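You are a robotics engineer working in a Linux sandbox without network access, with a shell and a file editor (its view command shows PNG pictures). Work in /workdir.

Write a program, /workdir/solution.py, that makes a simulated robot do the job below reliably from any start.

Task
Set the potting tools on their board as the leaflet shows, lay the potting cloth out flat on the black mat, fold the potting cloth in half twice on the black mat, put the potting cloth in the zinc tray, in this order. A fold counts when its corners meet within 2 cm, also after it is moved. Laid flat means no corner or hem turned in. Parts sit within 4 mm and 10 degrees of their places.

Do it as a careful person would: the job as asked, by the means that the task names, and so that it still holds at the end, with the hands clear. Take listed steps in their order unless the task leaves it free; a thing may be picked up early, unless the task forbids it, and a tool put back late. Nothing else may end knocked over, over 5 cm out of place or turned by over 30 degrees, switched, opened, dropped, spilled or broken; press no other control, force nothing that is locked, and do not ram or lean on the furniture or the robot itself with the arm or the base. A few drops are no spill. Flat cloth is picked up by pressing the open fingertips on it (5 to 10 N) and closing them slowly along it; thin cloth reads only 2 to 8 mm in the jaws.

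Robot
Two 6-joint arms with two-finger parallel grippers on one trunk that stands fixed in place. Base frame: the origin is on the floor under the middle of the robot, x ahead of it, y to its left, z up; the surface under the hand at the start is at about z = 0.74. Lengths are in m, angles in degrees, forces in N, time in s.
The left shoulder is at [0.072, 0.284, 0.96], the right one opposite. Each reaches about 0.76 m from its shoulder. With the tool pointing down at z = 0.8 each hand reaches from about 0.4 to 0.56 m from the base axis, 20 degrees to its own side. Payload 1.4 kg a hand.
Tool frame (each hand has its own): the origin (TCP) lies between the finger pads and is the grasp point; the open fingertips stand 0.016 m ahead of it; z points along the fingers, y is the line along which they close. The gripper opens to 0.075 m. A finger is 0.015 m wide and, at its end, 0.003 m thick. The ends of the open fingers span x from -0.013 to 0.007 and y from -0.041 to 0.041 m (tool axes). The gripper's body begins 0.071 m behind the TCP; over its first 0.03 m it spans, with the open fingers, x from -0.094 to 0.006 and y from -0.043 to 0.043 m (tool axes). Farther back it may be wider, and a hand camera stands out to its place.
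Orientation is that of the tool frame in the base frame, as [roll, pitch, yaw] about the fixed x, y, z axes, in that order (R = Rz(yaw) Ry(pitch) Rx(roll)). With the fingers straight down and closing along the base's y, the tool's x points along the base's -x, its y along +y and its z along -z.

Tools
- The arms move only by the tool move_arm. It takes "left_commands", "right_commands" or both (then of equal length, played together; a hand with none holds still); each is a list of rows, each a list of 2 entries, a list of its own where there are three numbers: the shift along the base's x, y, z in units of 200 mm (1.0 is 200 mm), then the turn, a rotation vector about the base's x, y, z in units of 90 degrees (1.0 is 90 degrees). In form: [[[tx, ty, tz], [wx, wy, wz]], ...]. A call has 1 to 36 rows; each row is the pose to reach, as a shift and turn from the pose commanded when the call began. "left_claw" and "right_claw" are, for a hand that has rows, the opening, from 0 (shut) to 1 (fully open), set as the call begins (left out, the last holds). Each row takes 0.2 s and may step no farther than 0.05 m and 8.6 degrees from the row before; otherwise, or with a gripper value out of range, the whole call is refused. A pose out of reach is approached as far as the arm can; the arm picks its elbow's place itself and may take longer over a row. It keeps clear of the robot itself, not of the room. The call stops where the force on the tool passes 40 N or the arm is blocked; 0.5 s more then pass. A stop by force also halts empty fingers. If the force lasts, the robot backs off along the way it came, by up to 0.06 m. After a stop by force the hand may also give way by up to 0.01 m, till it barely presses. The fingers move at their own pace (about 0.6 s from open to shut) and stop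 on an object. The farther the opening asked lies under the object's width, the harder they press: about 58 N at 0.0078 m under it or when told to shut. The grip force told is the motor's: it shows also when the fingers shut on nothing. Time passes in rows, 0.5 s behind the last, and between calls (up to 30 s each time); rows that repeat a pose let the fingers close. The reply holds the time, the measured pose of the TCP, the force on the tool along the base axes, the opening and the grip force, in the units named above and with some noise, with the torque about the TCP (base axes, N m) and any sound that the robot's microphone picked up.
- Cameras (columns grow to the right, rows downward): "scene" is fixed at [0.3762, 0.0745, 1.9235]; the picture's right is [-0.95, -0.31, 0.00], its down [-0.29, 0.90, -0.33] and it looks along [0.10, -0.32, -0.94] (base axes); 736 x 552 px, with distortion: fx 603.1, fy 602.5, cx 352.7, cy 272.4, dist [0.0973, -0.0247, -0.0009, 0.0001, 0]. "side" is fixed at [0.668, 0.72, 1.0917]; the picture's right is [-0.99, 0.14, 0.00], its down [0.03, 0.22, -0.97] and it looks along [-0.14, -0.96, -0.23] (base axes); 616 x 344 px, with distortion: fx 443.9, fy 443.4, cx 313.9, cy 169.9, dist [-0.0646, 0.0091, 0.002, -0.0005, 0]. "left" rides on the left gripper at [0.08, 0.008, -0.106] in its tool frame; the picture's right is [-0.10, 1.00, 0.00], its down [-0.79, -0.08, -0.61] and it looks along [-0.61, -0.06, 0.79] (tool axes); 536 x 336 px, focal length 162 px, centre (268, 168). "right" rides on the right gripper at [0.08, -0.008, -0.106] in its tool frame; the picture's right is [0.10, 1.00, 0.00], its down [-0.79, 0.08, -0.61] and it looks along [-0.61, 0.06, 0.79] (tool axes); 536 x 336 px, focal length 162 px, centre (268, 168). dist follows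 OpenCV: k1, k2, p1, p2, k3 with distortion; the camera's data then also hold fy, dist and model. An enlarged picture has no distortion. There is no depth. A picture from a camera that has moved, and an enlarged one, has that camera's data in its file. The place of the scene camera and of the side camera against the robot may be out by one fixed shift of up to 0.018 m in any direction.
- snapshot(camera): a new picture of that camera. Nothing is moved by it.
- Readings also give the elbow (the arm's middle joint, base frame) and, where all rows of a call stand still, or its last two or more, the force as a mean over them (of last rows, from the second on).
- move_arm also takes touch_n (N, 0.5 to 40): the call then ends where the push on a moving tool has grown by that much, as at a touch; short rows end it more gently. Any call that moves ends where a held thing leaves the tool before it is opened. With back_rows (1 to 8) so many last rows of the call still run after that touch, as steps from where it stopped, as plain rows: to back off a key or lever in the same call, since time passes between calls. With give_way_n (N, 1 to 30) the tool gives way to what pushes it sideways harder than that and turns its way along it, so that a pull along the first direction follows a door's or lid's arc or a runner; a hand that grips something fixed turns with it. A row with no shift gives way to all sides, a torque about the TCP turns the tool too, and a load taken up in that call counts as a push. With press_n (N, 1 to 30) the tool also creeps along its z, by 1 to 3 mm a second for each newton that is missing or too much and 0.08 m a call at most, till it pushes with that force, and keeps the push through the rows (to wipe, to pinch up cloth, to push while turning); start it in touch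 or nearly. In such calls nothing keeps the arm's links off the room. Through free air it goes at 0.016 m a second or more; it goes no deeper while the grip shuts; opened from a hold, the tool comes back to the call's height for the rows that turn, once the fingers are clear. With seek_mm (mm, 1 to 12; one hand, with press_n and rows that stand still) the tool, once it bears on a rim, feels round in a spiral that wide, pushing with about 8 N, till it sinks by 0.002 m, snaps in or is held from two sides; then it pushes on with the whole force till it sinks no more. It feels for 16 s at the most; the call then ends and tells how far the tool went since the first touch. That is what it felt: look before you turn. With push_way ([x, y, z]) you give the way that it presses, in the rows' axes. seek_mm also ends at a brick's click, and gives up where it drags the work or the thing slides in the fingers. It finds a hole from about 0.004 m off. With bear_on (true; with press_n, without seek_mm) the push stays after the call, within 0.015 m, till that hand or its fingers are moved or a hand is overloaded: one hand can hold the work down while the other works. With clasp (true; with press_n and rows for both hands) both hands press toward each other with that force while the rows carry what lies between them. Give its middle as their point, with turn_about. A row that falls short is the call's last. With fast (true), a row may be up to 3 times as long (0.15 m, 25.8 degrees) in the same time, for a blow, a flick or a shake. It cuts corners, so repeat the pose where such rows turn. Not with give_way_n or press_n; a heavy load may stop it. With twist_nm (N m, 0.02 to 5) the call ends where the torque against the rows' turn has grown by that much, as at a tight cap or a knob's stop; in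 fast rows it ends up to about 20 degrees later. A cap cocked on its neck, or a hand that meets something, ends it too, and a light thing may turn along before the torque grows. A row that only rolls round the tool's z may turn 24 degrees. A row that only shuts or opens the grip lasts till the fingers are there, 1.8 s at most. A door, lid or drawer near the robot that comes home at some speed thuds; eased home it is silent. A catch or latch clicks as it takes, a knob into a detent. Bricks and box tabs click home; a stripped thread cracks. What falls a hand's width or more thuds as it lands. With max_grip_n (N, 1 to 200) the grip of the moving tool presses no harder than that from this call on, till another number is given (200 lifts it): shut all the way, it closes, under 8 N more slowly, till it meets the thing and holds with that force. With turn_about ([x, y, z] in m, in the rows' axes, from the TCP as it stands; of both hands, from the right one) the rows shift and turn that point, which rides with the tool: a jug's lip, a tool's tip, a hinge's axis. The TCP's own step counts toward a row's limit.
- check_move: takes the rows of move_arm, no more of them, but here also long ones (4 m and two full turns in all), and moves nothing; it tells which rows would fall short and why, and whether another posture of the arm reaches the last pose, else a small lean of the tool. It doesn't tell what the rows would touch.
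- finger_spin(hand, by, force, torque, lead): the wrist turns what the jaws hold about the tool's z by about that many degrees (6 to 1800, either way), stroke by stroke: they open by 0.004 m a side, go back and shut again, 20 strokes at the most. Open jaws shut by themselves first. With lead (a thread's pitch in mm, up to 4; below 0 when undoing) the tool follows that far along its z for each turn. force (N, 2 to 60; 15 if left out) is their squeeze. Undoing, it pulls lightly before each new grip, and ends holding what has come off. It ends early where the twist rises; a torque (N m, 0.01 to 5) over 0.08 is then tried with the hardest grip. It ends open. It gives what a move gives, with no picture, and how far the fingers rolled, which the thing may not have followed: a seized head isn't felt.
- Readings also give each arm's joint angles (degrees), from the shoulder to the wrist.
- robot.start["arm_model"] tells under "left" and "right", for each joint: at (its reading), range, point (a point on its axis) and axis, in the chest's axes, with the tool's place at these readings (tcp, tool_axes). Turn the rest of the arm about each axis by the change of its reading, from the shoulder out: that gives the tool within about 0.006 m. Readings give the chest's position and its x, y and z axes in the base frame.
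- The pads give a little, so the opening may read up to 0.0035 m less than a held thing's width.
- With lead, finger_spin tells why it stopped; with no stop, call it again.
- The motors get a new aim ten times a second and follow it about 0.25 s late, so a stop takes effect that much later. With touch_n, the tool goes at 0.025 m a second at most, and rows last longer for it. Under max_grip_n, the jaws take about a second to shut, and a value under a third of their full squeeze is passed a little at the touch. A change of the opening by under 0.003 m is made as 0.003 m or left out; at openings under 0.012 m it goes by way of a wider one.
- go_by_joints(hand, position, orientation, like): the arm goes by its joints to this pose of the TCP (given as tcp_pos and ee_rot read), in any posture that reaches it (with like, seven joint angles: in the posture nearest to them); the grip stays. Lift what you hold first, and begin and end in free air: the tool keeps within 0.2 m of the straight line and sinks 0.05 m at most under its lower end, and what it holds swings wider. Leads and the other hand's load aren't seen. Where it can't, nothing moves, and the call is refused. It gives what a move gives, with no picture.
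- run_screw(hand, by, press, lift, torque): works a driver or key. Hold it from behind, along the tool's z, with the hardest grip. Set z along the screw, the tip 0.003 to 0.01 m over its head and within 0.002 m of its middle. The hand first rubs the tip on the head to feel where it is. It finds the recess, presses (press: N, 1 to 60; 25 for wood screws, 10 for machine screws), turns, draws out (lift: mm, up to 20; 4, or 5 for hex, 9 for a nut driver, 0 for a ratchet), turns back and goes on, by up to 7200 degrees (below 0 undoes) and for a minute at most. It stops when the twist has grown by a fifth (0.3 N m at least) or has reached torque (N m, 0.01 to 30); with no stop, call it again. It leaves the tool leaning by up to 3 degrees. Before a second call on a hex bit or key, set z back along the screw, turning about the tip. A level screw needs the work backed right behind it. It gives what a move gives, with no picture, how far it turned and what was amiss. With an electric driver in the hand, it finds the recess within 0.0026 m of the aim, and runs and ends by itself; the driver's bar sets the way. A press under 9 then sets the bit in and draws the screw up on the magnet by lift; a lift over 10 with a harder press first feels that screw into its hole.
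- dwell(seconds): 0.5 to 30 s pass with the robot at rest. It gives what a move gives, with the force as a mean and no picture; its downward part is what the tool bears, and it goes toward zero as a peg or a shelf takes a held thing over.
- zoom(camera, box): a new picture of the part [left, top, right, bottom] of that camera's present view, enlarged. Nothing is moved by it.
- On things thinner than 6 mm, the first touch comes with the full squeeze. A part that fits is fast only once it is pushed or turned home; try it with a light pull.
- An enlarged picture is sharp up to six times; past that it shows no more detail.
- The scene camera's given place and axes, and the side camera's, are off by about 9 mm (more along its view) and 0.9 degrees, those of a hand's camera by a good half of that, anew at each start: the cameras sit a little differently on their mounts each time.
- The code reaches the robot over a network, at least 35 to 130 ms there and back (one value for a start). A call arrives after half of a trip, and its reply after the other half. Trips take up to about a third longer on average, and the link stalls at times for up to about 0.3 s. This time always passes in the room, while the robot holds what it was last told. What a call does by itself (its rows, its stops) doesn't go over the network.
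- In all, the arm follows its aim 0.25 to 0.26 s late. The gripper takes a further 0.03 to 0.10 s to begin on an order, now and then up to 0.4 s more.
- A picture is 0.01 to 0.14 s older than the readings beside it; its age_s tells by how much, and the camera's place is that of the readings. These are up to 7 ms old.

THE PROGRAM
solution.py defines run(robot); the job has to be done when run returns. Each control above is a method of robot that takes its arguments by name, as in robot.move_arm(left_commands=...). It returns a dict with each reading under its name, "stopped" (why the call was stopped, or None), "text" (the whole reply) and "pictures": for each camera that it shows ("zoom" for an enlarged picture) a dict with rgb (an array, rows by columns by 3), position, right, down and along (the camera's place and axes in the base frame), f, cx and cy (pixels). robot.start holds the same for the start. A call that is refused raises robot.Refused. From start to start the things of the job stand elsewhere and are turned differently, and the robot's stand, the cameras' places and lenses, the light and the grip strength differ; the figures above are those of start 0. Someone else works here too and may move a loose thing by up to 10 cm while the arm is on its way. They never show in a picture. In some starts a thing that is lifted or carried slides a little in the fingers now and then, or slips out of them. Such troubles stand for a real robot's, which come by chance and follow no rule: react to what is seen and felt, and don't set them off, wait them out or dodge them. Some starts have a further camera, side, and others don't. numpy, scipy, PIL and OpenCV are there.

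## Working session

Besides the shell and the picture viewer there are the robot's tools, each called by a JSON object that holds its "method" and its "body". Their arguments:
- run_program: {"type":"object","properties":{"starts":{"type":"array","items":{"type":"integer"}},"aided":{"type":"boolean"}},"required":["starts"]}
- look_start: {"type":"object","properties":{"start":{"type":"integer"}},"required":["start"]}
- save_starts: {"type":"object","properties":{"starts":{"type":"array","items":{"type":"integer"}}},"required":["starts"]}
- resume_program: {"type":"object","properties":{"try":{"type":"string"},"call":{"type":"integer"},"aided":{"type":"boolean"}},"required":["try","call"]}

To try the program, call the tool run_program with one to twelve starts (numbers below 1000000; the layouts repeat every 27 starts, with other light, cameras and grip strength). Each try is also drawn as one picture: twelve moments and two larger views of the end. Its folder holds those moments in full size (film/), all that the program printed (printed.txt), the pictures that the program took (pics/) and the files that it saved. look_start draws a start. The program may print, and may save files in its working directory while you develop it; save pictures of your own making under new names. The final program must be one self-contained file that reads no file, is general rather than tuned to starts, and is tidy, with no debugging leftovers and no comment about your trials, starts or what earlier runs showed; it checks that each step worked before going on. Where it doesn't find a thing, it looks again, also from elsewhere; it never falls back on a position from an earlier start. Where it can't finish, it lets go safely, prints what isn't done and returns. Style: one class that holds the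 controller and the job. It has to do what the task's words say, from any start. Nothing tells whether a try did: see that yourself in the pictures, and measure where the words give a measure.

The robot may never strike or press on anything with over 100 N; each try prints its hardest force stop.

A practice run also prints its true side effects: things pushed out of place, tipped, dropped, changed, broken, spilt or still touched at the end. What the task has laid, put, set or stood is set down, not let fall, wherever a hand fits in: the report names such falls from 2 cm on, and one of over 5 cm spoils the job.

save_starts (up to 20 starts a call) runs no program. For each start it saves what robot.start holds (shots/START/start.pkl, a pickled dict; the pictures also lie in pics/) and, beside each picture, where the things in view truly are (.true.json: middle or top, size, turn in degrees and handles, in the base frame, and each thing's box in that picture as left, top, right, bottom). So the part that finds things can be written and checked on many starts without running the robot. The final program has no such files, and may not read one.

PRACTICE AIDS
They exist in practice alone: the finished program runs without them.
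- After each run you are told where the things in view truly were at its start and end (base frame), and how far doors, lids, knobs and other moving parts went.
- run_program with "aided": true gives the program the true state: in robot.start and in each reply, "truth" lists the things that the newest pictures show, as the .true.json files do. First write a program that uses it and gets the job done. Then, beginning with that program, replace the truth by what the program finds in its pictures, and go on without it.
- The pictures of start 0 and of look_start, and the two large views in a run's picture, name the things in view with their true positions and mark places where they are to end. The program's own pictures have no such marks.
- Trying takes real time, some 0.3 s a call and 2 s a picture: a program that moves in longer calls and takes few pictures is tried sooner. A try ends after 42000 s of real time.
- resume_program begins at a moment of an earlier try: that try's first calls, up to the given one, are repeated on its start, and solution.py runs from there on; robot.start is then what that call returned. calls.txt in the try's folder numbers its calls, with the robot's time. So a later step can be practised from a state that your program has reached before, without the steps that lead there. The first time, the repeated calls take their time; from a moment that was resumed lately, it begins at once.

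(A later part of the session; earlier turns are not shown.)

```bash
cd /workdir && cat src/g_arms.py; sed -n 205,226p src/p_cloth.py
```

```text
class PottingJob:
    """Drives the two arms through the whole job."""

    def __init__(self, robot):
        self.robot = robot
        self.reading = robot.start
        self.errors = {h: np.zeros(len(ERROR_SPREAD)) for h in HANDS}
        self.band = {h: np.tile(FRICTION_BAND, (2, 1)) for h in HANDS}
        self.aim = {h: self.motor_angles(h) for h in HANDS}
        self.sense = {h: np.zeros(6) for h in HANDS}
        self.aim_lost = dict.fromkeys(HANDS, True)
        self.gains = {name: colour_gain(p["rgb"]) for name, p in robot.start["pictures"].items()}
        self.scene, self.scene_pose = camera_of(robot.start["pictures"]["scene"]), None
        self.mat = self.board = self.tray = None
        self.poses, self.rolls, self.handled, self.seated, self.decoys = {}, {}, set(), set(), []
        self.ground, self.heap, self.homes = None, [], {}

    # ------------------------------------------------------------ moving

    def motor_angles(self, hand):
        return solve_arm(hand, read_pose(self.reading, hand))[0]

    def where(self, hand):
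        return true_pose(hand, self.errors[hand], self.motor_angles(hand), self.sense[hand])

    def gap(self, hand):
        return self.reading[hand + "_finger_gap"]

    def angles_for(self, hand, T):
        """Motor angles that put the tool at these true poses, backlash aside, and their slack."""
        q, slack = solve_arm(hand, pose(p=-self.errors[hand][16:19]) @ T)
        q = q - joint_errors(self.errors[hand], q, 0.0)
        return q, np.minimum(slack + 0.07 * (slack > 0), np.minimum(q - JOINT_LOW, JOINT_HIGH - q).min(-1))

    def aims_along(self, hand, path):
        """Motor aims that lead each joint along a path through its friction band and backlash."""
        anchor, sense = self.motor_angles(hand), self.sense[hand].copy()
        play = self.errors[hand][6:12]
        lag = self.aim[hand] - anchor
        anchor = anchor + play * sense
        aims, senses = [], []
        for q in path:
            moving = np.abs(q - anchor) > 0.0015
            way = np.sign(q - anchor)
            band = np.where(way > 0, *self.band[hand]) * friction_load(q)
            stuck = np.clip(lag * way, band, 1.6 * band) if len(path) == 1 else band
            lag, sense, anchor = np.where(moving, way * stuck, lag), np.where(moving, way, sense), np.where(moving, q, anchor)
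            aims.append(np.clip(anchor - play * sense + lag, JOINT_LOW, JOINT_HIGH))
            senses.append(sense)
        return aims, senses

    def regain_aim(self, hand):
        """Aims the motors where they stand: a stop or a pressing move leaves their aim unknown."""
        self.aim[hand], self.aim_lost[hand] = self.motor_angles(hand), False
        try:
            self.reading = self.robot.go_by_joints(hand=hand, position=self.reading[hand + "_tcp_pos"], like=self.reading[hand + "_joint angles"],
                                                   orientation=self.reading[hand + "_ee_rot"])
        except self.robot.Refused:
            self.aim_lost[hand] = True

    def next_rows(self, goals, stretch):
        """Takes as many motor aims off the list as make one call; gives the rows and the last aims."""
        last = {h: self.aim[h] for h in goals[0]}
        origins = {h: tool_pose(h, q) for h, q in last.items()}
        rows, before = {h: [] for h in last}, {h: np.zeros((2, 3)) for h in last}
        for _ in range(36):
            for parts in itertools.count(1):
                aims = {h: q + (goals[0][h] - q) / parts for h, q in last.items()}
                row = {h: pose_change(origins[h], tool_pose(h, q)) for h, q in aims.items()}
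                if all((np.linalg.norm(row[h] - before[h], axis=1) <= stretch * ROW_LIMITS).all() for h in last):
                    break
            last, before = aims, row
            for h in last:
                rows[h].append((row[h] / ROW_UNITS[:, None]).tolist())
            if parts == 1:
                goals.pop(0)
            if not goals or max(norm(r[1]) for r in row.values()) > 2.4:
                break
        return rows, last

    def play(self, paths, claws=None, still=1, free=False, **options):
        """Runs joint paths of one or both hands together; returns why it was stopped, or None."""
        for h in paths:
            if self.aim_lost[h] and "press_n" not in options:
                self.regain_aim(h)
        plans = {h: self.aims_along(h, p) for h, p in paths.items()}
        goals = [{h: plans[h][0][min(i, len(p) - 1)] for h, p in paths.items()} for i in range(max(map(len, paths.values())) + still)]
        start, stopped = {h: self.motor_angles(h) for h in paths}, None
        while goals and not stopped:
            rows, aims = self.next_rows(goals, 3 if options.get("fast") else 1)
            call = {h + "_commands": r for h, r in rows.items()}
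            call.update({h + "_claw": float(np.clip(gap / FULL_GAP, 0, 1)) for h, gap in (claws or {}).items()})
            self.reading, claws = self.robot.move_arm(**call, **options), None
            self.aim.update(aims)
            stopped = self.reading["stopped"] or ("blocked" if shortfall(self.reading) > 0.03 else None)
        for h in paths:
            q, sense = self.motor_angles(h), plans[h][1][-1]
            self.aim_lost[h] = bool(stopped or "press_n" in options or self.aim_lost[h])
            moved = np.abs(q - start[h]) > 0.003
            self.sense[h] = np.where(moved, np.sign(q - start[h]) if stopped else sense, self.sense[h])
            if free and still and not self.aim_lost[h]:
                self.learn_friction(h, [start[h], *paths[h]], sense)
        return stopped

    def learn_friction(self, hand, path, sense):
        """Follows how far each joint trails its aim, up and down, after it has moved slowly through free air."""
        q = self.motor_angles(hand)
        slow = ((q - path[0]) * sense > 0.006) & (np.abs(path[-1] - path[-2]) < 0.06)
        seen = np.clip((self.aim[hand] - q) * sense / friction_load(q), 0.2 * FRICTION_BAND, 2.2 * FRICTION_BAND)
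        self.band[hand] += 0.25 * np.array([slow & (sense > 0), slow & (sense < 0)]) * (seen - self.band[hand])

    def line(self, hand, goal, step=0.04, start=None):
        """Joint path of a straight move, one entry for each 0.2 s."""
        start = self.where(hand) if start is None else start
        count = math.ceil(max(norm(goal[:3, 3] - start[:3, 3]) / step, norm(turn_of(inverse(start) @ goal)) / 0.13, 1e-9))
        return list(self.angles_for(hand, np.array([blend(start, goal, (i + 1) / count) for i in range(count)]))[0])

    def swing(self, hand, goal, start=None):
        """Joint path with all joints turning evenly to these motor angles."""
        start = self.motor_angles(hand) if start is None else start
        poses = [tool_pose(hand, start + (goal - start) * s) for s in np.linspace(0, 1, 9)]
        steps = [inverse(A) @ B for A, B in zip(poses, poses[1:])]
        count = math.ceil(8 * max(max(norm(S[:3, 3]) / 0.045, norm(turn_of(S)) / 0.136) for S in steps) + 1e-9)
        return [start + (goal - start) * (i + 1) / count for i in range(count)]

    def settle(self, hand, goal, within=0.0012, tries=4):
        """Nudges the tool until it rests at a pose, its height less strictly."""
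        for _ in range(tries):
            shift, twist = pose_change(self.where(hand), goal)
            if (norm(shift * [1, 1, 0.4]) < within and norm(twist) < 0.02) or self.play({hand: [self.angles_for(hand, goal)[0]]}):
                break

    # ------------------------------------------------------------ looking

    def picture(self, name, box=None):
        """A developed picture with the camera at its best known pose and the robot blanked out."""
        if box is None:
            cam = camera_of(self.robot.snapshot(camera=name)["pictures"][name])
            if self.gains.get(name) is None:
                self.gains[name] = colour_gain(cam.rgb)
        else:
            cam = camera_of(self.robot.zoom(camera=name, box=[int(round(b)) for b in box])["pictures"]["zoom"])
        if name in HANDS:
            cam.angles, cam.sense = solve_arm(name, cam.T @ inverse(MOUNT[name]))[0], self.sense[name].copy()
            cam.T = true_pose(name, self.errors[name], cam.angles, cam.sense) @ true_mount(name, self.errors[name])
        elif self.scene_pose is not None:
            cam.T = self.scene_pose
        gain = self.gains[name]
        return cover(develop(cam, np.ones(3) if gain is None else gain), self.robot_mask(cam, name))

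    def pixels_of(self, name, points):
        """Where points would show in a camera's whole picture, and that picture's size."""
        if name in HANDS:
            return project(NS(T=self.where(name) @ true_mount(name, self.errors[name]), **HAND_LENS), points), 2 * HAND_LENS["c"] + 1
        return project(moved_camera(self.scene, self.scene_pose), points), np.array(self.scene.rgb.shape[1::-1])

    def zoom_on(self, name, points):
        """An enlarged picture that holds these points."""
        pixels, size = self.pixels_of(name, np.reshape(points, (-1, 3)))
        return self.picture(name, [*np.clip(pixels.min(0), 0, size - 30), *np.clip(pixels.max(0), 30, size)])

    def lookouts(self):
        """Takes each hand in turn to places high over the table and yields it there, for a look from elsewhere."""
        for hand in HANDS:
            for q in self.calibration_poses(hand, 3):
                self.play({hand: self.way_to(hand, q)}, still=3, free=True)
                yield hand
            self.park()

    def robot_mask(self, cam, name):
        mask = np.zeros(cam.rgb.shape[:2], np.uint8)
        paint_hull(mask, cam, box_corners(*PLATFORM))
        for hand in HANDS:
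            T = cam.T @ inverse(true_mount(hand, self.errors[hand])) if hand == name else self.where(hand)
            for block in hand_blocks(self.gap(hand)):
                paint_hull(mask, cam, apply(T, block))
            if hand != name:
                joints = np.vstack([SHOULDER[hand] - 0.08 * UP, arm_joints(hand, self.motor_angles(hand))])
                for a, b in zip(joints, joints[1:]):
                    paint_hull(mask, cam, np.vstack([box_corners(a, 0.035), box_corners(b, 0.035)]))
        return cv2.dilate(mask, np.ones((5, 5), np.uint8))

    def survey(self):
        """Finds mat, board and tray in the scene camera and fits that camera's pose to them; tells whether it could."""
        cam = self.picture("scene")
        mat, board = find_mat(cam)[0], find_board(cam)[0]
        if mat is None or board is None:
            return False

        def views(v):
            c, b = moved_camera(cam, nudged(cam.T, v)), slid(board, v[9:])
            return [(c, slid(mat, v[6:9]), MAT_EDGES, None), (c, b, lambda: board_edges(c, b), None)]

        fit = fit_outlines(views, [0.015] * 3 + [0.012] * 3 + [0.02, 0.02, 0.05] * 2, (8, 5, 3, 2))
        self.scene_pose, self.mat, self.board = nudged(cam.T, fit.v), slid(mat, fit.v[6:9]), slid(board, fit.v[9:])
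        self.tray = find_tray(moved_camera(cam, self.scene_pose))[0]
        log('survey %.2f' % fit.share)  # DEV
        return self.tray is not None and fit.share > 0.3

    def sight_landmarks(self, hand, cam, reaches):
        """Fits the pose of a hand's camera to the mat and the board."""
        T = true_pose(hand, self.errors[hand], cam.angles, cam.sense) @ true_mount(hand, self.errors[hand])

        def views(v):
            c = moved_camera(cam, nudged(T, v))
            return [(c, self.mat, MAT_EDGES, None), (c, self.board, lambda: board_edges(c, self.board), None)]

        fit = fit_outlines(views, np.repeat([0.06, 0.02], 3), reaches)
        return NS(hand=hand, angles=cam.angles, sense=cam.sense, covariance=fit.covariance, from_mat=inverse(self.mat) @ nudged(T, fit.v))

    def calibration_poses(self, hand, count):
        """Well spread postures, high over the table, from which the hand camera sees the mat's edges."""
        rng = np.random.default_rng(0)
        rim = apply(self.mat, MAT_EDGES[0].points[::6])
        options = []
        for _ in range(1500):
            p = np.r_[self.mat[:2, 3] + rng.uniform(-0.42, 0.42, 2), rng.uniform(0.94, 1.02)]
            out = heading(p - SHOULDER[hand])
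            T = pose(hand_axes(out + rng.uniform(-1.6, 1.6), rng.uniform(0, 0.7), out + rng.uniform(-1.2, 1.2)), p)
            q, slack = solve_arm(hand, T)
            if slack < 0.1 or p[0] < 0.27 or SIDE[hand] * p[1] < -0.2 or abs(out) > 1.3 or not self.clear_of_leaflet(p, 0.14):
                continue
            v = apply(inverse(T @ MOUNT[hand]), rim)
            n = v[:, :2] / np.maximum(v[:, 2:], 1e-3)
            seen = (np.abs(n[:, 0]) < 1.6) & (np.abs(n[:, 1]) < 1.0) & ((n[:, 1] < -0.1) | (np.abs(n[:, 0]) > 0.8))
            options.append((seen.mean(), q))
        options = np.array([q for _, q in sorted(options, key=lambda o: -o[0])[:max(3 * count, len(options) // 2)]])
        chosen, scale = [options[0]], np.array([1.5, 1.5, 1.0, 1.0, 1.5, 0.6])
        while len(chosen) < count:
            chosen.append(options[np.min([np.linalg.norm((options - c) * scale, axis=1) for c in chosen], 0).argmax()])
        route = [min(chosen, key=lambda q: q[0])]
        while len(route) < count:
            route.append(min((q for q in chosen if not any(q is r for r in route)), key=lambda q: np.abs(q - route[-1]).max()))
        return route

    def clear_of_leaflet(self, p, margin):
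        return True if self.board is None else (apply(inverse(self.table_frame()), p)[0] < 0.27 - margin + 0.05)

    def table_frame(self):
        """The mat's pose turned so that its x points from the robot toward the back of the table."""
        across = unit(self.board[:2, 3] - self.tray[:2, 3])
        yaw = heading(self.mat[:, 0])
        yaw += round(wrap(heading(across) - math.pi / 2 - yaw) / (math.pi / 2)) * math.pi / 2
        return flat_pose(*self.mat[:3, 3], yaw)

    def fit_arms(self, sightings, tips):
        """Fits both arms' errors and the place of the surveyed table to the hand cameras' poses and fingertip pixels."""
        size = len(ERROR_SPREAD)
        spread = np.r_[ERROR_SPREAD, ERROR_SPREAD, 0.025, 0.025, 0.02]
        noise = np.diag([0.004 ** 2] * 3 + [0.001 ** 2] * 3)
        whiten = [np.linalg.inv(np.linalg.cholesky(s.covariance + noise)) for s in sightings]

        def misses(w):
            errors, mat = dict(zip(HANDS, (w * spread)[:-3].reshape(2, size))), slid(self.mat, (w * spread)[-3:])
            mounts = {h: true_mount(h, errors[h]) for h in HANDS}
            out = [(project(NS(T=mounts[h], **HAND_LENS), TIP_CORNERS) - tips[h]).ravel() / 0.3 for h in HANDS]
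            for s, W in zip(sightings, whiten):
                model = true_pose(s.hand, errors[s.hand], s.angles, s.sense) @ mounts[s.hand]
                out.append(W @ pose_change(mat @ s.from_mat, model)[::-1].ravel())
            return np.concatenate([w] + [miss / (1 + miss @ miss / 40) ** 0.35 for miss in out])

        start = np.r_[self.errors["left"], self.errors["right"], 0, 0, 0] / spread
        result = optimize.least_squares(misses, start, method="lm", xtol=1e-4, ftol=1e-4)
        v = result.x * spread
        move = slid(self.mat, v[-3:]) @ inverse(self.mat)
        self.errors = dict(zip(HANDS, v[:-3].reshape(2, size)))
        self.scene_pose, self.mat, self.board, self.tray = (move @ T for T in (self.scene_pose, self.mat, self.board, self.tray))
        self.tip_miss = result.fun[len(spread):len(spread) + 8] * 0.3  # DEV
        return np.linalg.norm(result.fun[len(spread) + 8:].reshape(-1, 6), axis=1)

    def calibrate(self):
        """Each hand looks at the table from several postures; that gives its arm's errors and the scene camera's."""
        views = {hand: [] for hand in HANDS}
        for hand in HANDS:
            for q in self.calibration_poses(hand, 9):
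                self.play({hand: self.swing(hand, q)}, still=4, free=True)
                views[hand].append(self.picture(hand))
            self.park([hand])
            self.gains[hand] = np.median([g for g in (colour_gain(cam.rgb) for cam in views[hand]) if g is not None], 0)
            for cam in views[hand]:
                cover(develop(cam, self.gains[hand]), cam.covered)
        tips = {hand: fingertip_pixels(hand, views[hand]) for hand in HANDS}
        for reaches in ((30, 20, 12, 7, 4, 2), (8, 4, 2)):
            sightings = [self.sight_landmarks(hand, cam, reaches) for hand in HANDS for cam in views[hand]]
            misses = self.fit_arms(sightings, tips)
        log('calib %.1f' % misses.max())  # DEV

    def reach_for(self, hand, spots):
        """How hard it is for a hand to pinch each spot, and where: one that is too far off has to be stroked nearer first."""
        count, ground = len(spots.hem), self.ground_costs()
        efforts = [self.pinch_options(hand, spots.points[k], heading(spots.along[k]), PINCH_GAP)[1].min() for k in np.arange(1, count + 1, 3) % count]
        efforts, handy = np.repeat(efforts, 3)[:count], ground.origin + 0.01 * np.argwhere((ground.room > 0.05) & (ground.cost < 2))
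        handy = np.vstack([handy[np.linalg.norm(handy - SHOULDER[hand][:2], axis=1) < EASY_REACH], SHOULDER[hand][:2]])
        excess, nearest = cKDTree(handy).query(spots.points)
        away = np.min([np.linalg.norm(spots.points - SHOULDER[h][:2], axis=1) for h in HANDS], 0)
        fetched = (efforts >= 50) & (excess > 0.01) & (excess < 0.16) & (away < 0.67)
        return np.where(fetched, 3 + 40 * excess, efforts), np.where(fetched[:, None], handy[nearest], spots.points)

    def choose_grips(self, view, trailing, rng, noise, both=True):
        """The two spots of the outline that are most worth holding, each with its hand; or else one spot."""
        def grip(hand, k, T):
            return NS(spot=spots.points[k], point=places[hand][k], along=spots.along[k], hem=spots.hem[k], pose=T)

        spots, worth, places = edge_spots(view), {}, {}
        liking = ndimage.gaussian_filter1d(rng.normal(0, 5 * noise, len(spots.hem)), 7, mode="wrap")
        liking += np.clip(3 * (spots.points - view.middle) @ trailing, -0.25, 0.1)
        for hand in HANDS:
            efforts, places[hand] = self.reach_for(hand, spots)
```

```bash
cd /workdir && cat > exp/r3.py <<'E'
def run(robot):
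    j=restore_from(robot,'/workdir/runs/055_start24/ck_62.pkl');guarded(body,j);times(j)
def pics(j,label,a,b):
    ims=[]
    for name in('scene','side'):
        c=camera_of(j.robot.snapshot(camera=name)['pictures'][name]) if name=='side' else j.scene
        r=j.picture(name,box_round(c,np.vstack([box_corners(p,.05) for p in (a,b)]) if name=='side' else box_corners(j.mat[:3,3]+[.0,0,0],[.25,.23,0]),0)).rgb;s=300/r.shape[0];ims.append(cv2.resize(r,None,fx=s,fy=s,interpolation=cv2.INTER_AREA))
    im=np.hstack(ims)[:,:740];frame(np.pad(im,((0,0),(0,740-im.shape[1]),(0,0))),label);log(label,tshort(j),np.round(true_corners(j)[:,:2]*1e3).astype(int).tolist(),'w %.3f'%norm(j.tip('left')-j.tip('right')),j.gap('left'),j.gap('right'))
def body(j):
    n=variant(72);extra,tilt=[(.05,0),(.05,40)][n]
    j.picture('scene');way=direction(np.radians(170));u=-across(way);u=u*np.sign(u[1])
    R={h:hand_axes(heading(way)+s*math.pi/2,0) for h in HANDS for s in [max((1,-1),key=lambda s:hand_axes(heading(way)+s*math.pi/2,0)[:,1]@j.where(h)[:3,1])]}
    ends={'left':np.array([.297,.331]),'right':np.array([.238,-.001])}
    Q=turn(-math.radians(tilt)*np.cross(UP,lift_to(way,0.)))
    def go(steps):
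        routes={h:[np.r_[ends[h]+s*way+SIDE[h]*u*e/2,MAT_Z+z] for s,z,e,t in steps] for h in HANDS}
        log(j.carry(routes,{h:[Q@R[h] if t else R[h] for s,z,e,t in steps] for h in HANDS},free=False),[int(np.degrees(math.atan2(j.where(h)[:2,2]@way,-j.where(h)[2,2]))) for h in HANDS])
    a,b=(np.r_[ends[h],MAT_Z+.02] for h in HANDS)
    go([(-.405,.355,0,0),(-.265,.28,0,0),(-.09,.12,extra,1),(-.01,.07,extra,1)]);pics(j,'high',a,b);landing_log(j,'high',way)
    go([(.012,.05,extra,1),(.012,.03,extra,1),(0,.005,extra,1)]);pics(j,'down',a,b);landing_log(j,'down',way)
    go([(0,.005,0,1)])
    j.put_down();v=j.cloth_in_sight();s=squareness(v);pics(j,'laid',a,b)
    far=s.corners[np.argsort(s.corners@way)[:2]].mean(0)+.03*way
    log(j.draw_cloth(far,-.07*way,gap=.06));pics(j,'pull',a,b)
E
./mk.sh clib ilib plib slib r3
```

```text
(no output)
```

{"method": "resume_program", "body": {"try": "055_start24", "call": 178, "aided": true}}

```text
start 24: the program ran to its end; ended at 345 s after 36 calls; force stops 0; side effects: none; picture: runs/072_start24/film.png
truly, at the start (base frame, m): tool board middle [0.358, 0.545, 0.751], turned -22.0 degrees; red mini spade middle [0.493, -0.239, 0.753], turned -174.0 degrees; yellow mini rake middle [0.51, -0.4, 0.754], turned -174.0 degrees; blue mini brush middle [0.49, -0.185, 0.753], turned -174.0 degrees; purple mini dibber middle [0.505, -0.347, 0.753], turned -174.0 degrees; white mini fork middle [0.498, -0.293, 0.753], turned -174.0 degrees; squeeze bottle middle [0.365, -0.269, 0.807], turned 96.0 degrees; air blower middle [0.358, -0.195, 0.8], turned 96.0 degrees; sealed powder tub middle [0.372, -0.343, 0.767], turned 96.0 degrees; twine spool middle [0.38, -0.416, 0.769], turned 96.0 degrees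; potting cloth middle [0.471, 0.133, 0.773], its own corners [[0.371, 0.185, 0.749], [0.467, 0.125, 0.743], [0.583, 0.063, 0.743], [0.389, 0.17, 0.781]], 16% lying open; black mat top [0.386, 0.15, 0.742], turned -90.0 degrees; kit tray top [0.453, -0.297, 0.744], turned 96.0 degrees; zinc tray middle [0.453, -0.297, 0.748], turned 96.0 degrees
truly, at the end (base frame, m): tool board middle [0.366, 0.559, 0.751], turned -23.0 degrees; red mini spade middle [0.493, -0.239, 0.753], turned -174.0 degrees; yellow mini rake middle [0.51, -0.4, 0.754], turned -174.0 degrees; blue mini brush middle [0.49, -0.185, 0.753], turned -174.0 degrees; purple mini dibber middle [0.505, -0.347, 0.753], turned -174.0 degrees; white mini fork middle [0.498, -0.293, 0.753], turned -174.0 degrees; squeeze bottle middle [0.365, -0.269, 0.807], turned 96.0 degrees; air blower middle [0.358, -0.195, 0.8], turned 96.0 degrees; sealed powder tub middle [0.372, -0.343, 0.767], turned 96.0 degrees; twine spool middle [0.38, -0.416, 0.769], turned 96.0 degrees; potting cloth middle [0.428, 0.13, 0.743], its own corners [[0.283, 0.346, 0.743], [0.642, 0.279, 0.741], [0.572, -0.091, 0.741], [0.21, -0.011, 0.743]], 99% lying open; black mat top [0.386, 0.15, 0.742], turned -90.0 degrees; kit tray top [0.453, -0.297, 0.744], turned 96.0 degrees; zinc tray middle [0.453, -0.297, 0.748], turned 96.0 degrees
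```

```bash
cd /workdir; cut -c1-200 runs/072_start24/dev.txt; python fg.py runs/072_start24 2
```

```text
True [16, 2]
high open 0.80 tshort [6, 56, 3, 91] z [61, 1, 1, 29] [[289, 352], [596, 284], [514, -80], [238, -13]] w 0.355 0.0026 0.0026
    high tip x -238 z 74 corner ahead 14 z 61 | tip x -245 z 68 corner ahead 8 z 29
True [10, 11]
down open 0.84 tshort [-2, 79, 1, 63] z [6, 1, 1, 1] [[282, 356], [573, 298], [509, -71], [201, -13]] w 0.356 0.0026 0.0026
    down tip x -228 z 5 corner ahead 12 z 6 | tip x -237 z 6 corner ahead 37 z 1
True [12, 11]
   board share 0.93 [-0.  -0.1]
   tray moved [ 2.5 -2.5]
laid open 0.84 tshort [9, 85, 1, 46] z [6, 1, 1, 1] [[286, 348], [573, 298], [509, -71], [186, -5]] w 1.085 0.0394 0.0394
   stroke left [ 69. -12.   0.] 0 [[-2, -1, 4], [-3, -2, 3], [68, -18, 3]]
True
pull open 0.99 tshort [12, 11, -1, 5] z [1, -1, -1, 1] [[283, 346], [642, 279], [572, -91], [210, -11]] w 0.868 0.0595 0.0394
real {'snapshot': 6, 'go_by_joints': 7, 'move_arm': 56, 'zoom': 6, 'move_armP': 7} cpu 3
```

View /workdir/tmp/m.png

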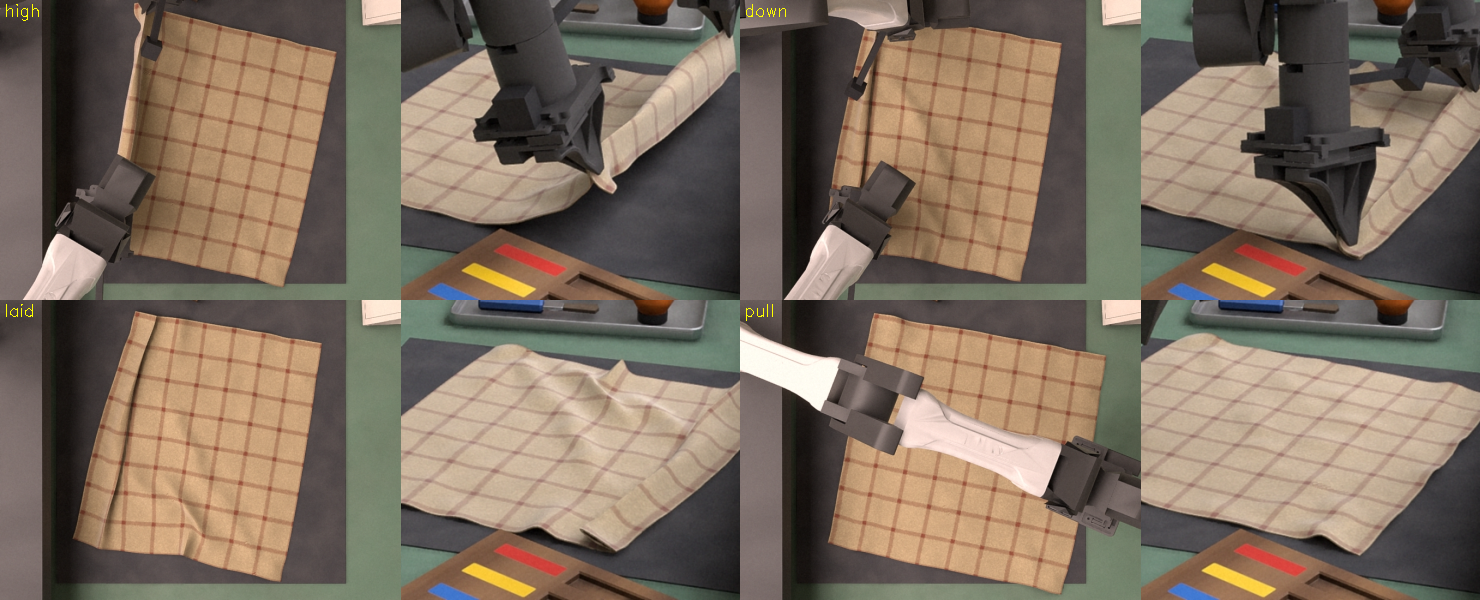

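```bash
cd /workdir
python - <<'E'
from ed import *
sub('exp/r3.py',"[(.05,0),(.05,40)][n]","[(.05,0),(.05,30),(.028,0)][n]")
sub('exp/r3.py',"""(-.01,.07,extra,1)]);pics(j,'high',a,b);landing_log(j,'high',way)
    go([(.012""","(-.01,.07,extra,1),(.012")
sub('exp/r3.py',"pics(j,'down',a,b);","")
E
./mk.sh clib ilib plib slib r3
```

```text
(no output)
```

{"method": "resume_program", "body": {"try": "055_start24", "call": 178, "aided": true}}

```text
start 24: the program ran to its end; ended at 345 s after 29 calls; force stops 0; side effects: none; picture: runs/073_start24/film.png
truly, at the start (base frame, m): tool board middle [0.358, 0.545, 0.751], turned -22.0 degrees; red mini spade middle [0.493, -0.239, 0.753], turned -174.0 degrees; yellow mini rake middle [0.51, -0.4, 0.754], turned -174.0 degrees; blue mini brush middle [0.49, -0.185, 0.753], turned -174.0 degrees; purple mini dibber middle [0.505, -0.347, 0.753], turned -174.0 degrees; white mini fork middle [0.498, -0.293, 0.753], turned -174.0 degrees; squeeze bottle middle [0.365, -0.269, 0.807], turned 96.0 degrees; air blower middle [0.358, -0.195, 0.8], turned 96.0 degrees; sealed powder tub middle [0.372, -0.343, 0.767], turned 96.0 degrees; twine spool middle [0.38, -0.416, 0.769], turned 96.0 degrees; potting cloth middle [0.471, 0.133, 0.773], its own corners [[0.371, 0.185, 0.749], [0.467, 0.125, 0.743], [0.583, 0.063, 0.743], [0.389, 0.17, 0.781]], 16% lying open; black mat top [0.386, 0.15, 0.742], turned -90.0 degrees; kit tray top [0.453, -0.297, 0.744], turned 96.0 degrees; zinc tray middle [0.453, -0.297, 0.748], turned 96.0 degrees
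truly, at the end (base frame, m): tool board middle [0.366, 0.559, 0.751], turned -23.0 degrees; red mini spade middle [0.493, -0.239, 0.753], turned -174.0 degrees; yellow mini rake middle [0.51, -0.4, 0.754], turned -174.0 degrees; blue mini brush middle [0.49, -0.185, 0.753], turned -174.0 degrees; purple mini dibber middle [0.505, -0.347, 0.753], turned -174.0 degrees; white mini fork middle [0.498, -0.293, 0.753], turned -174.0 degrees; squeeze bottle middle [0.365, -0.269, 0.807], turned 96.0 degrees; air blower middle [0.358, -0.195, 0.8], turned 96.0 degrees; sealed powder tub middle [0.372, -0.343, 0.767], turned 96.0 degrees; twine spool middle [0.38, -0.416, 0.769], turned 96.0 degrees; potting cloth middle [0.433, 0.123, 0.743], its own corners [[0.289, 0.337, 0.743], [0.649, 0.271, 0.741], [0.576, -0.099, 0.741], [0.215, -0.015, 0.743]], 99% lying open; black mat top [0.386, 0.15, 0.742], turned -90.0 degrees; kit tray top [0.453, -0.297, 0.744], turned 96.0 degrees; zinc tray middle [0.453, -0.297, 0.748], turned 96.0 degrees
```

{"method": "resume_program", "body": {"try": "055_start24", "call": 178, "aided": true}}

```text
start 24: the program ran to its end; ended at 342 s after 27 calls; force stops 0; side effects: none; picture: runs/074_start24/film.png
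truly, at the start (base frame, m): tool board middle [0.358, 0.545, 0.751], turned -22.0 degrees; red mini spade middle [0.493, -0.239, 0.753], turned -174.0 degrees; yellow mini rake middle [0.51, -0.4, 0.754], turned -174.0 degrees; blue mini brush middle [0.49, -0.185, 0.753], turned -174.0 degrees; purple mini dibber middle [0.505, -0.347, 0.753], turned -174.0 degrees; white mini fork middle [0.498, -0.293, 0.753], turned -174.0 degrees; squeeze bottle middle [0.365, -0.269, 0.807], turned 96.0 degrees; air blower middle [0.358, -0.195, 0.8], turned 96.0 degrees; sealed powder tub middle [0.372, -0.343, 0.767], turned 96.0 degrees; twine spool middle [0.38, -0.416, 0.769], turned 96.0 degrees; potting cloth middle [0.471, 0.133, 0.773], its own corners [[0.371, 0.185, 0.749], [0.467, 0.125, 0.743], [0.583, 0.063, 0.743], [0.389, 0.17, 0.781]], 16% lying open; black mat top [0.386, 0.15, 0.742], turned -90.0 degrees; kit tray top [0.453, -0.297, 0.744], turned 96.0 degrees; zinc tray middle [0.453, -0.297, 0.748], turned 96.0 degrees
truly, at the end (base frame, m): tool board middle [0.366, 0.559, 0.751], turned -23.0 degrees; red mini spade middle [0.493, -0.239, 0.753], turned -174.0 degrees; yellow mini rake middle [0.51, -0.4, 0.754], turned -174.0 degrees; blue mini brush middle [0.49, -0.185, 0.753], turned -174.0 degrees; purple mini dibber middle [0.505, -0.347, 0.753], turned -174.0 degrees; white mini fork middle [0.498, -0.293, 0.753], turned -174.0 degrees; squeeze bottle middle [0.365, -0.269, 0.807], turned 96.0 degrees; air blower middle [0.358, -0.195, 0.8], turned 96.0 degrees; sealed powder tub middle [0.372, -0.343, 0.767], turned 96.0 degrees; twine spool middle [0.38, -0.416, 0.769], turned 96.0 degrees; potting cloth middle [0.437, 0.121, 0.743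], its own corners [[0.293, 0.338, 0.743], [0.654, 0.267, 0.741], [0.579, -0.102, 0.741], [0.218, -0.018, 0.743]], 99% lying open; black mat top [0.386, 0.15, 0.742], turned -90.0 degrees; kit tray top [0.453, -0.297, 0.744], turned 96.0 degrees; zinc tray middle [0.453, -0.297, 0.748], turned 96.0 degrees
```

```bash
cd /workdir; cut -c1-200 runs/07[34]_start24/dev.txt; python fgs.py 2 runs/073_start24 runs/074_start24
```

```text
True [31, 30]
    down tip x -225 z 14 corner ahead 9 z 18 | tip x -233 z 9 corner ahead 37 z 1
True [32, 30]
   board share 0.93 [ 0. -0.]
   tray moved [ 2.5 -2.5]
laid open 0.93 tshort [7, 40, 3, 28] z [1, 1, 1, 1] [[254, 361], [582, 289], [509, -77], [170, 2]] w 1.082 0.0394 0.0397
   stroke left [ 69. -12.   0.] 0 [[-1, -1, 4], [-1, 0, 3], [72, -19, 3]]
True
pull open 0.99 tshort [16, 10, -1, 5] z [1, -1, -1, 1] [[289, 337], [649, 271], [576, -99], [215, -15]] w 0.870 0.0605 0.0397
real {'snapshot': 3, 'go_by_joints': 7, 'move_arm': 50, 'zoom': 3, 'move_armP': 6} cpu 2
True [13, 11]
    down tip x -222 z 6 corner ahead 14 z 1 | tip x -233 z 6 corner ahead 37 z 1
True [11, 12]
   board share 0.93 [-0.  0.]
   tray moved [ 2.5 -2.5]
laid open 0.90 tshort [5, 52, 2, 36] z [1, 1, 1, 1] [[270, 354], [587, 285], [511, -81], [179, -6]] w 1.082 0.0394 0.0394
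   stroke left [ 69. -12.   0.] 0 [[-1, -1, 4], [0, 0, 3], [73, -18, 3]]
True
pull open 0.99 tshort [12, 8, -1, 5] z [1, -1, -1, 1] [[293, 338], [654, 267], [579, -102], [218, -18]] w 0.870 0.0595 0.0394
real {'snapshot': 3, 'go_by_joints': 7, 'move_arm': 46, 'zoom': 3, 'move_armP': 7} cpu 2
```

View /workdir/tmp/m.png

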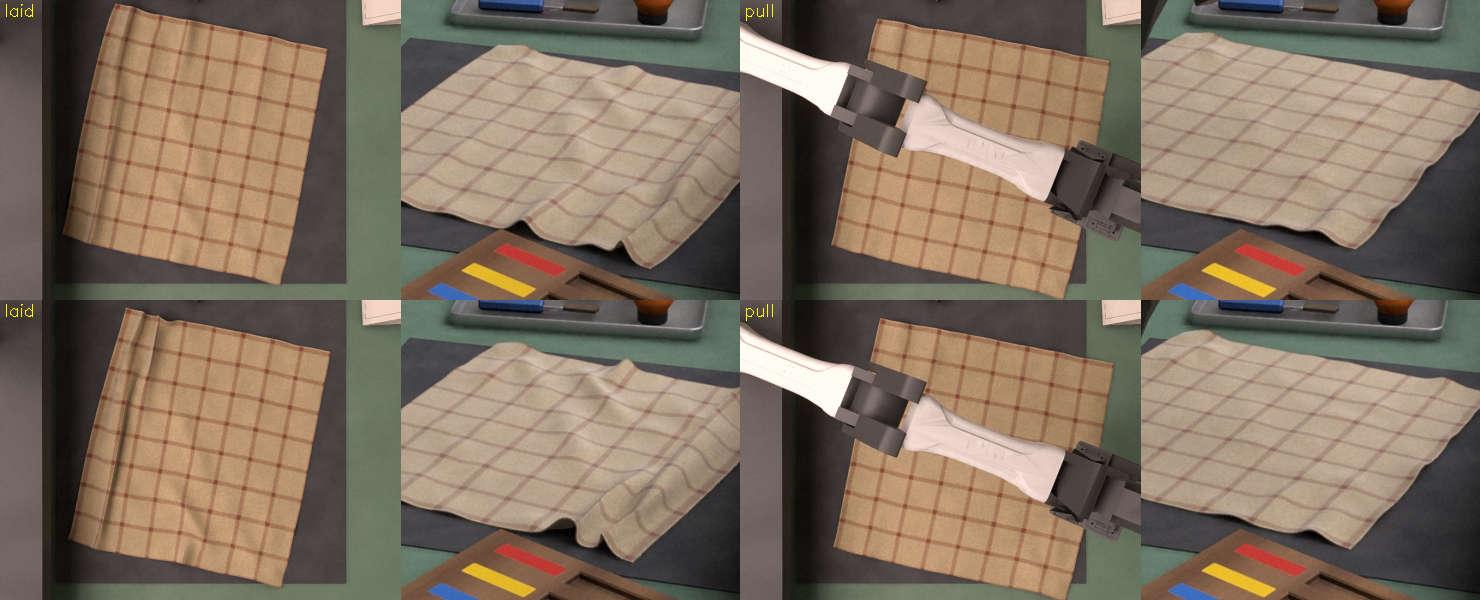

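```bash
cd /workdir && cp -r src tmp/src_ctx20 && python - <<'E'
from ed import *
f='src/e_cloth_vision.py'
sub(f,"""STRIP_INSETS = (HEM_INSET, 0.0, 0.026, 0.0)""","""STRIP_INSETS, RIDGE_INSET, RIDGE_GAP = (HEM_INSET, 0.0, 0.022, 0.0), 0.085, 0.036""")
sub(f,"""CORNER_WORTH = ((0.03, 0.044, 0.052, 0.06, 0.11), (-2.0, 0.0, 1.0, 0.8, 0.0))""","""CORNER_WORTH = ((0.03, 0.044, 0.052, 0.072, 0.085, 0.11), (-2.0, 0.0, 0.9, 1.0, 0.3, 0.0))""")
sub(f,"""TOW_GAP, TOW_HEIGHT = 0.036, 0.035
""","""TOW_HEIGHT = 0.035
# How the fingertips land outspread cloth: how far from their last place and how high they are, how far each hand pulls outward, and
# how far the fingers are tilted ahead. Only when the cloth is taut does the hem in front of the hands come to lie forward.
LANDING = ((-0.09, 0.12, 0.02, 0.45), (-0.01, 0.07, 0.02, 0.45), (0.014, 0.05, 0.02, 0.45), (0.012, 0.03, 0.02, 0.45),
           (0.0, 0.005, 0.02, 0.45), (0.0, 0.005, 0.0, 0.45))
""")
f='src/q_fold.py'
s=open(f).read().replace('TOW_GAP','RIDGE_GAP');open(f,'w').write(s)
f='src/p_cloth.py'
between(f,"    def lay_route(","    # ------------------------------------------------------------ spreading the cloth",'''    def lay_down(self, options, length, grips):
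        """Trails the hanging cloth of this length onto the mat at the first place that the arms can serve; gives that place."""
        starts, platform = {h: self.where(h) for h in grips}, solid(pose(p=PLATFORM[0]), PLATFORM[1] + [0, 0, 1])
        for option, drag in [(o, d) for o in options[:4] for d in (0.07, 0.035, 0.0)] + [(o, 0.0) for o in options[4:12]]:
            steps = [(-length - drag - 0.015, length + 0.035, 0, 0), (-length - drag + 0.125, length - 0.04, 0, 0), *LANDING]
            routes, axes, aside = {}, {}, across(option.way)
            for h, grip in grips.items():
                upright = turn(UP * (heading(-option.way) - grip.inward)) @ grip.pose[:3, :3]
                routes[h] = [lift_to(option.ends[h] + s * option.way + pull * option.side * SIDE[h] * aside, MAT_Z + z) for s, z, pull, _ in steps]
                axes[h] = [turn(-tilt * lift_to(aside, 0.0)) @ upright for *_, tilt in steps]
            if any(distance_to(platform, route[0]) < 0.025 for route in routes.values()):
                continue
            plans, cost = self.plan_routes(starts, routes, axes)
            if cost < 50 and self.passable(plans):
                log('   lay', 'way %.0f' % np.degrees(heading(option.way)), 'cost %.2f %.1f' % (option.cost, cost), 'drag', drag, 'len %.2f' % length, list(option.ends.values()))  # DEV
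                self.follow(plans, 0.03, free=False)
                return option
            if cost < 50: log('   impassable')  # DEV
        return None

''')
sub(f,"0.055 * m if central","0.015 * m if central")
sub(f,'''    def pinch(self, poses, gap, lift=0.025, within=0.01):
        """Presses the open fingertips on the cloth and shuts them slowly; tells whether they hold cloth."""
        self.touch_down(poses, gap, 7, within)
        for grip in (6, 25):
            self.work_jaws(poses, 0, max_grip_n=grip, **self.push(poses, 7))
        self.trail.append({h: self.tip(h) for h in poses})  # DEV
        self.follow({h: [shifted(self.where(h), lift * UP)] for h in poses}, 0.015)
''','''    def pinch(self, poses, gap, lift=0.025, within=0.01, force=7):
        """Presses the open fingertips on the cloth and shuts them slowly; tells whether they hold cloth."""
        self.touch_down(poses, gap, force, within)
        for grip in (6, 25):
            self.work_jaws(poses, 0, max_grip_n=grip, **self.push(poses, force))
        self.trail.append({h: self.tip(h) for h in poses})  # DEV
        if lift:
            self.follow({h: [shifted(self.where(h), lift * UP)] for h in poses}, 0.015)
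''')
sub(f,'''            if self.pinch({hand: T}, gap):
                return grip''','''            if self.pinch({hand: T}, gap) and (self.gap(hand) < 0.009 or attempt == 2):
                return grip''')
sub(f,'''        return NS(origin=grid[0, :2], cost=cost.reshape(121, 121), room=room.reshape(121, 121), front=front.reshape(121, 121))''',
'''        free = np.min([away(tray + parts["board"]), away(tall) - 0.03, away(parts["leaflet"], 0.03), front + 0.045], 0)
        return NS(origin=grid[0, :2], cost=cost.reshape(121, 121), room=room.reshape(121, 121), free=free.reshape(121, 121))''')
sub(f,'''"""A map of how unfit each place round the mat is for the cloth, and one of the room that a hand has there."""''','''"""Maps of the places round the mat: how unfit each is for the cloth, and the room that a hand and a hem have there."""''')
E
grep -n "ground.front\|\.front" src/*.py; grep -n "def waypoints" -A16 src/*.py; grep -n "short\]\|stop\]" runs/059_*/dev.txt | cut -c1-260 | head -20
```

```text
src/p_cloth.py:401:                   if map_value(ground, ground.front, edge + part * run * way) > -0.045]
src/d_space.py:83:def waypoints(corners, spacing):
src/d_space.py-84-    """The polylines of one or two hands (hands x corners x 3) cut up in step, and each cut's place among the corners."""
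src/d_space.py-85-    corners = np.asarray(corners, float)
src/d_space.py-86-    parts, places = [], []
src/d_space.py-87-    for i in range(corners.shape[1] - 1):
src/d_space.py-88-        count = math.ceil(np.linalg.norm(corners[:, i + 1] - corners[:, i], axis=1).max() / spacing + 1e-6)
src/d_space.py-89-        s = (np.arange(count) + 1) / count
src/d_space.py-90-        parts.append(corners[:, i, None] * (1 - s[:, None]) + corners[:, i + 1, None] * s[:, None])
src/d_space.py-91-        places.append(i + s)
src/d_space.py-92-    return np.concatenate(parts, 1), np.concatenate(places)
runs/059_start17/dev.txt:86:   [stop] 243 stopped in row 3 (left hand): the held thing left the tool; the comman
runs/059_start18/dev.txt:78:   [stop] 239 stopped in row 12 (left hand): the held thing left the tool; the comma
runs/059_start18/dev.txt:101:   [short] 298 oached as far as the arm can: row 24 (row 24: the arm would meet the other arm; short by 0.01 m and 1.0 degrees) right joints allow a turn about the tool's z of: [40.0, 0.0] chest position: [0.0, 0.0,
runs/059_start18/dev.txt:107:   [short] 313 proached as far as the arm can: row 1 (row 1: the arm would meet the other arm; short by 0.006 m and 0.0 degrees) right_tcp_pos: [0.2912, -0.0187, 0.8573] right_ee_rot: [179.4, -0.5, 160.6] right_ft_f
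runs/059_start18/dev.txt:109:   [short] 314 proached as far as the arm can: row 1 (row 1: the arm would meet the other arm; short by 0.019 m and 5.0 degrees) right_tcp_pos: [0.2914, -0.0201, 0.8574] right_ee_rot: [179.7, -0.4, 160.1] right_ft_f
runs/059_start18/dev.txt:111:   [short] 315 proached as far as the arm can: row 1 (row 1: the arm would meet the other arm; short by 0.029 m and 0.0 degrees) right_tcp_pos: [0.2818, -0.0288, 0.877] right_ee_rot: [-179.0, -1.0, 160.3] right_ft_f
runs/059_start18/dev.txt:113:   [short] 316 proached as far as the arm can: row 1 (row 1: the arm would meet the other arm; short by 0.016 m and 0.0 degrees) right_tcp_pos: [0.2721, -0.0384, 0.8932] right_ee_rot: [-177.5, -1.7, 160.0] right_ft_
runs/059_start18/dev.txt:114:   [short] 318 as far as the arm can: row 3 (row 3: joint 4 at its end (1 is at the shoulder); short by 0.013 m and 1.0 degrees) left joints allow a turn about the tool's z of: [70.0, -170.0] right joints allow a tu
runs/059_start18/dev.txt:115:   [short] 319 as far as the arm can: row 1 (row 1: joint 4 at its end (1 is at the shoulder); short by 0.025 m and 2.0 degrees) left joints allow a turn about the tool's z of: [80.0, -160.0] right joints allow a tu
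runs/059_start18/dev.txt:120:   [short] 324 as far as the arm can: row 6 (row 6: joint 4 at its end (1 is at the shoulder); short by 0.041 m and 8.0 degrees) right_tcp_pos: [0.2312, -0.0937, 1.0039] right_ee_rot: [-174.9, -2.7, 158.8] right_ft_
runs/059_start18/dev.txt:124:   [short] 337 as far as the arm can: row 3 (row 3: joint 4 at its end (1 is at the shoulder); short by 0.051 m and 5.0 degrees) right joints allow a turn about the tool's z of: [70.0, -10.0] chest position: [0.0, 0
runs/059_start21/dev.txt:27:   [short] 81 r as the arm can: row 1 (row 1: the arm can't take that pose from this posture; short by 0.0 m and 3.0 degrees) right_tcp_pos: [0.2557, 0.0283, 0.7674] right_ee_rot: [-178.2, -15.2, -177.9] right_ft_f
runs/059_start21/dev.txt:34:   [stop] 97 stopped in row 3 (left hand): the held thing left the tool; the comman
runs/059_start21/dev.txt:175:   [short] 533 r as the arm can: row 1 (row 1: the arm can't take that pose from this posture; short by 0.0 m and 3.0 degrees) right_tcp_pos: [0.2546, 0.0103, 0.7679] right_ee_rot: [160.6, 17.1, -55.1] right_ft_forc
runs/059_start24/dev.txt:41:   [short] 110 proached as far as the arm can: row 2 (row 2: the arm would meet the other arm; short by 0.008 m and 1.0 degrees) right joints allow a turn about the tool's z of: [180.0, -10.0] chest position: [-0.00
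runs/059_start24/dev.txt:42:   [short] 111 proached as far as the arm can: row 1 (row 1: the arm would meet the other arm; short by 0.01 m and 1.0 degrees) right joints allow a turn about the tool's z of: [180.0, -10.0] chest position: [-0.000
runs/059_start24/dev.txt:43:   [short] 113 proached as far as the arm can: row 5 (row 5: the arm would meet the other arm; short by 0.006 m and 0.0 degrees) right joints allow a turn about the tool's z of: [180.0, -10.0] chest position: [-0.00
runs/059_start24/dev.txt:48:   [short] 126 proached as far as the arm can: row 2 (row 2: the arm would meet the other arm; short by 0.02 m and 0.0 degrees) right joints allow a turn about the tool's z of: [180.0, -20.0] chest position: [-0.000
runs/059_start24/dev.txt:49:   [short] 127 proached as far as the arm can: row 1 (row 1: the arm would meet the other arm; short by 0.013 m and 1.0 degrees) right joints allow a turn about the tool's z of: [180.0, -20.0] chest position: [-0.00
runs/059_start24/dev.txt:50:   [short] 129 proached as far as the arm can: row 7 (row 7: the arm would meet the other arm; short by 0.004 m and 0.0 degrees) right joints allow a turn about the tool's z of: [180.0, -20.0] chest position: [-0.00
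```

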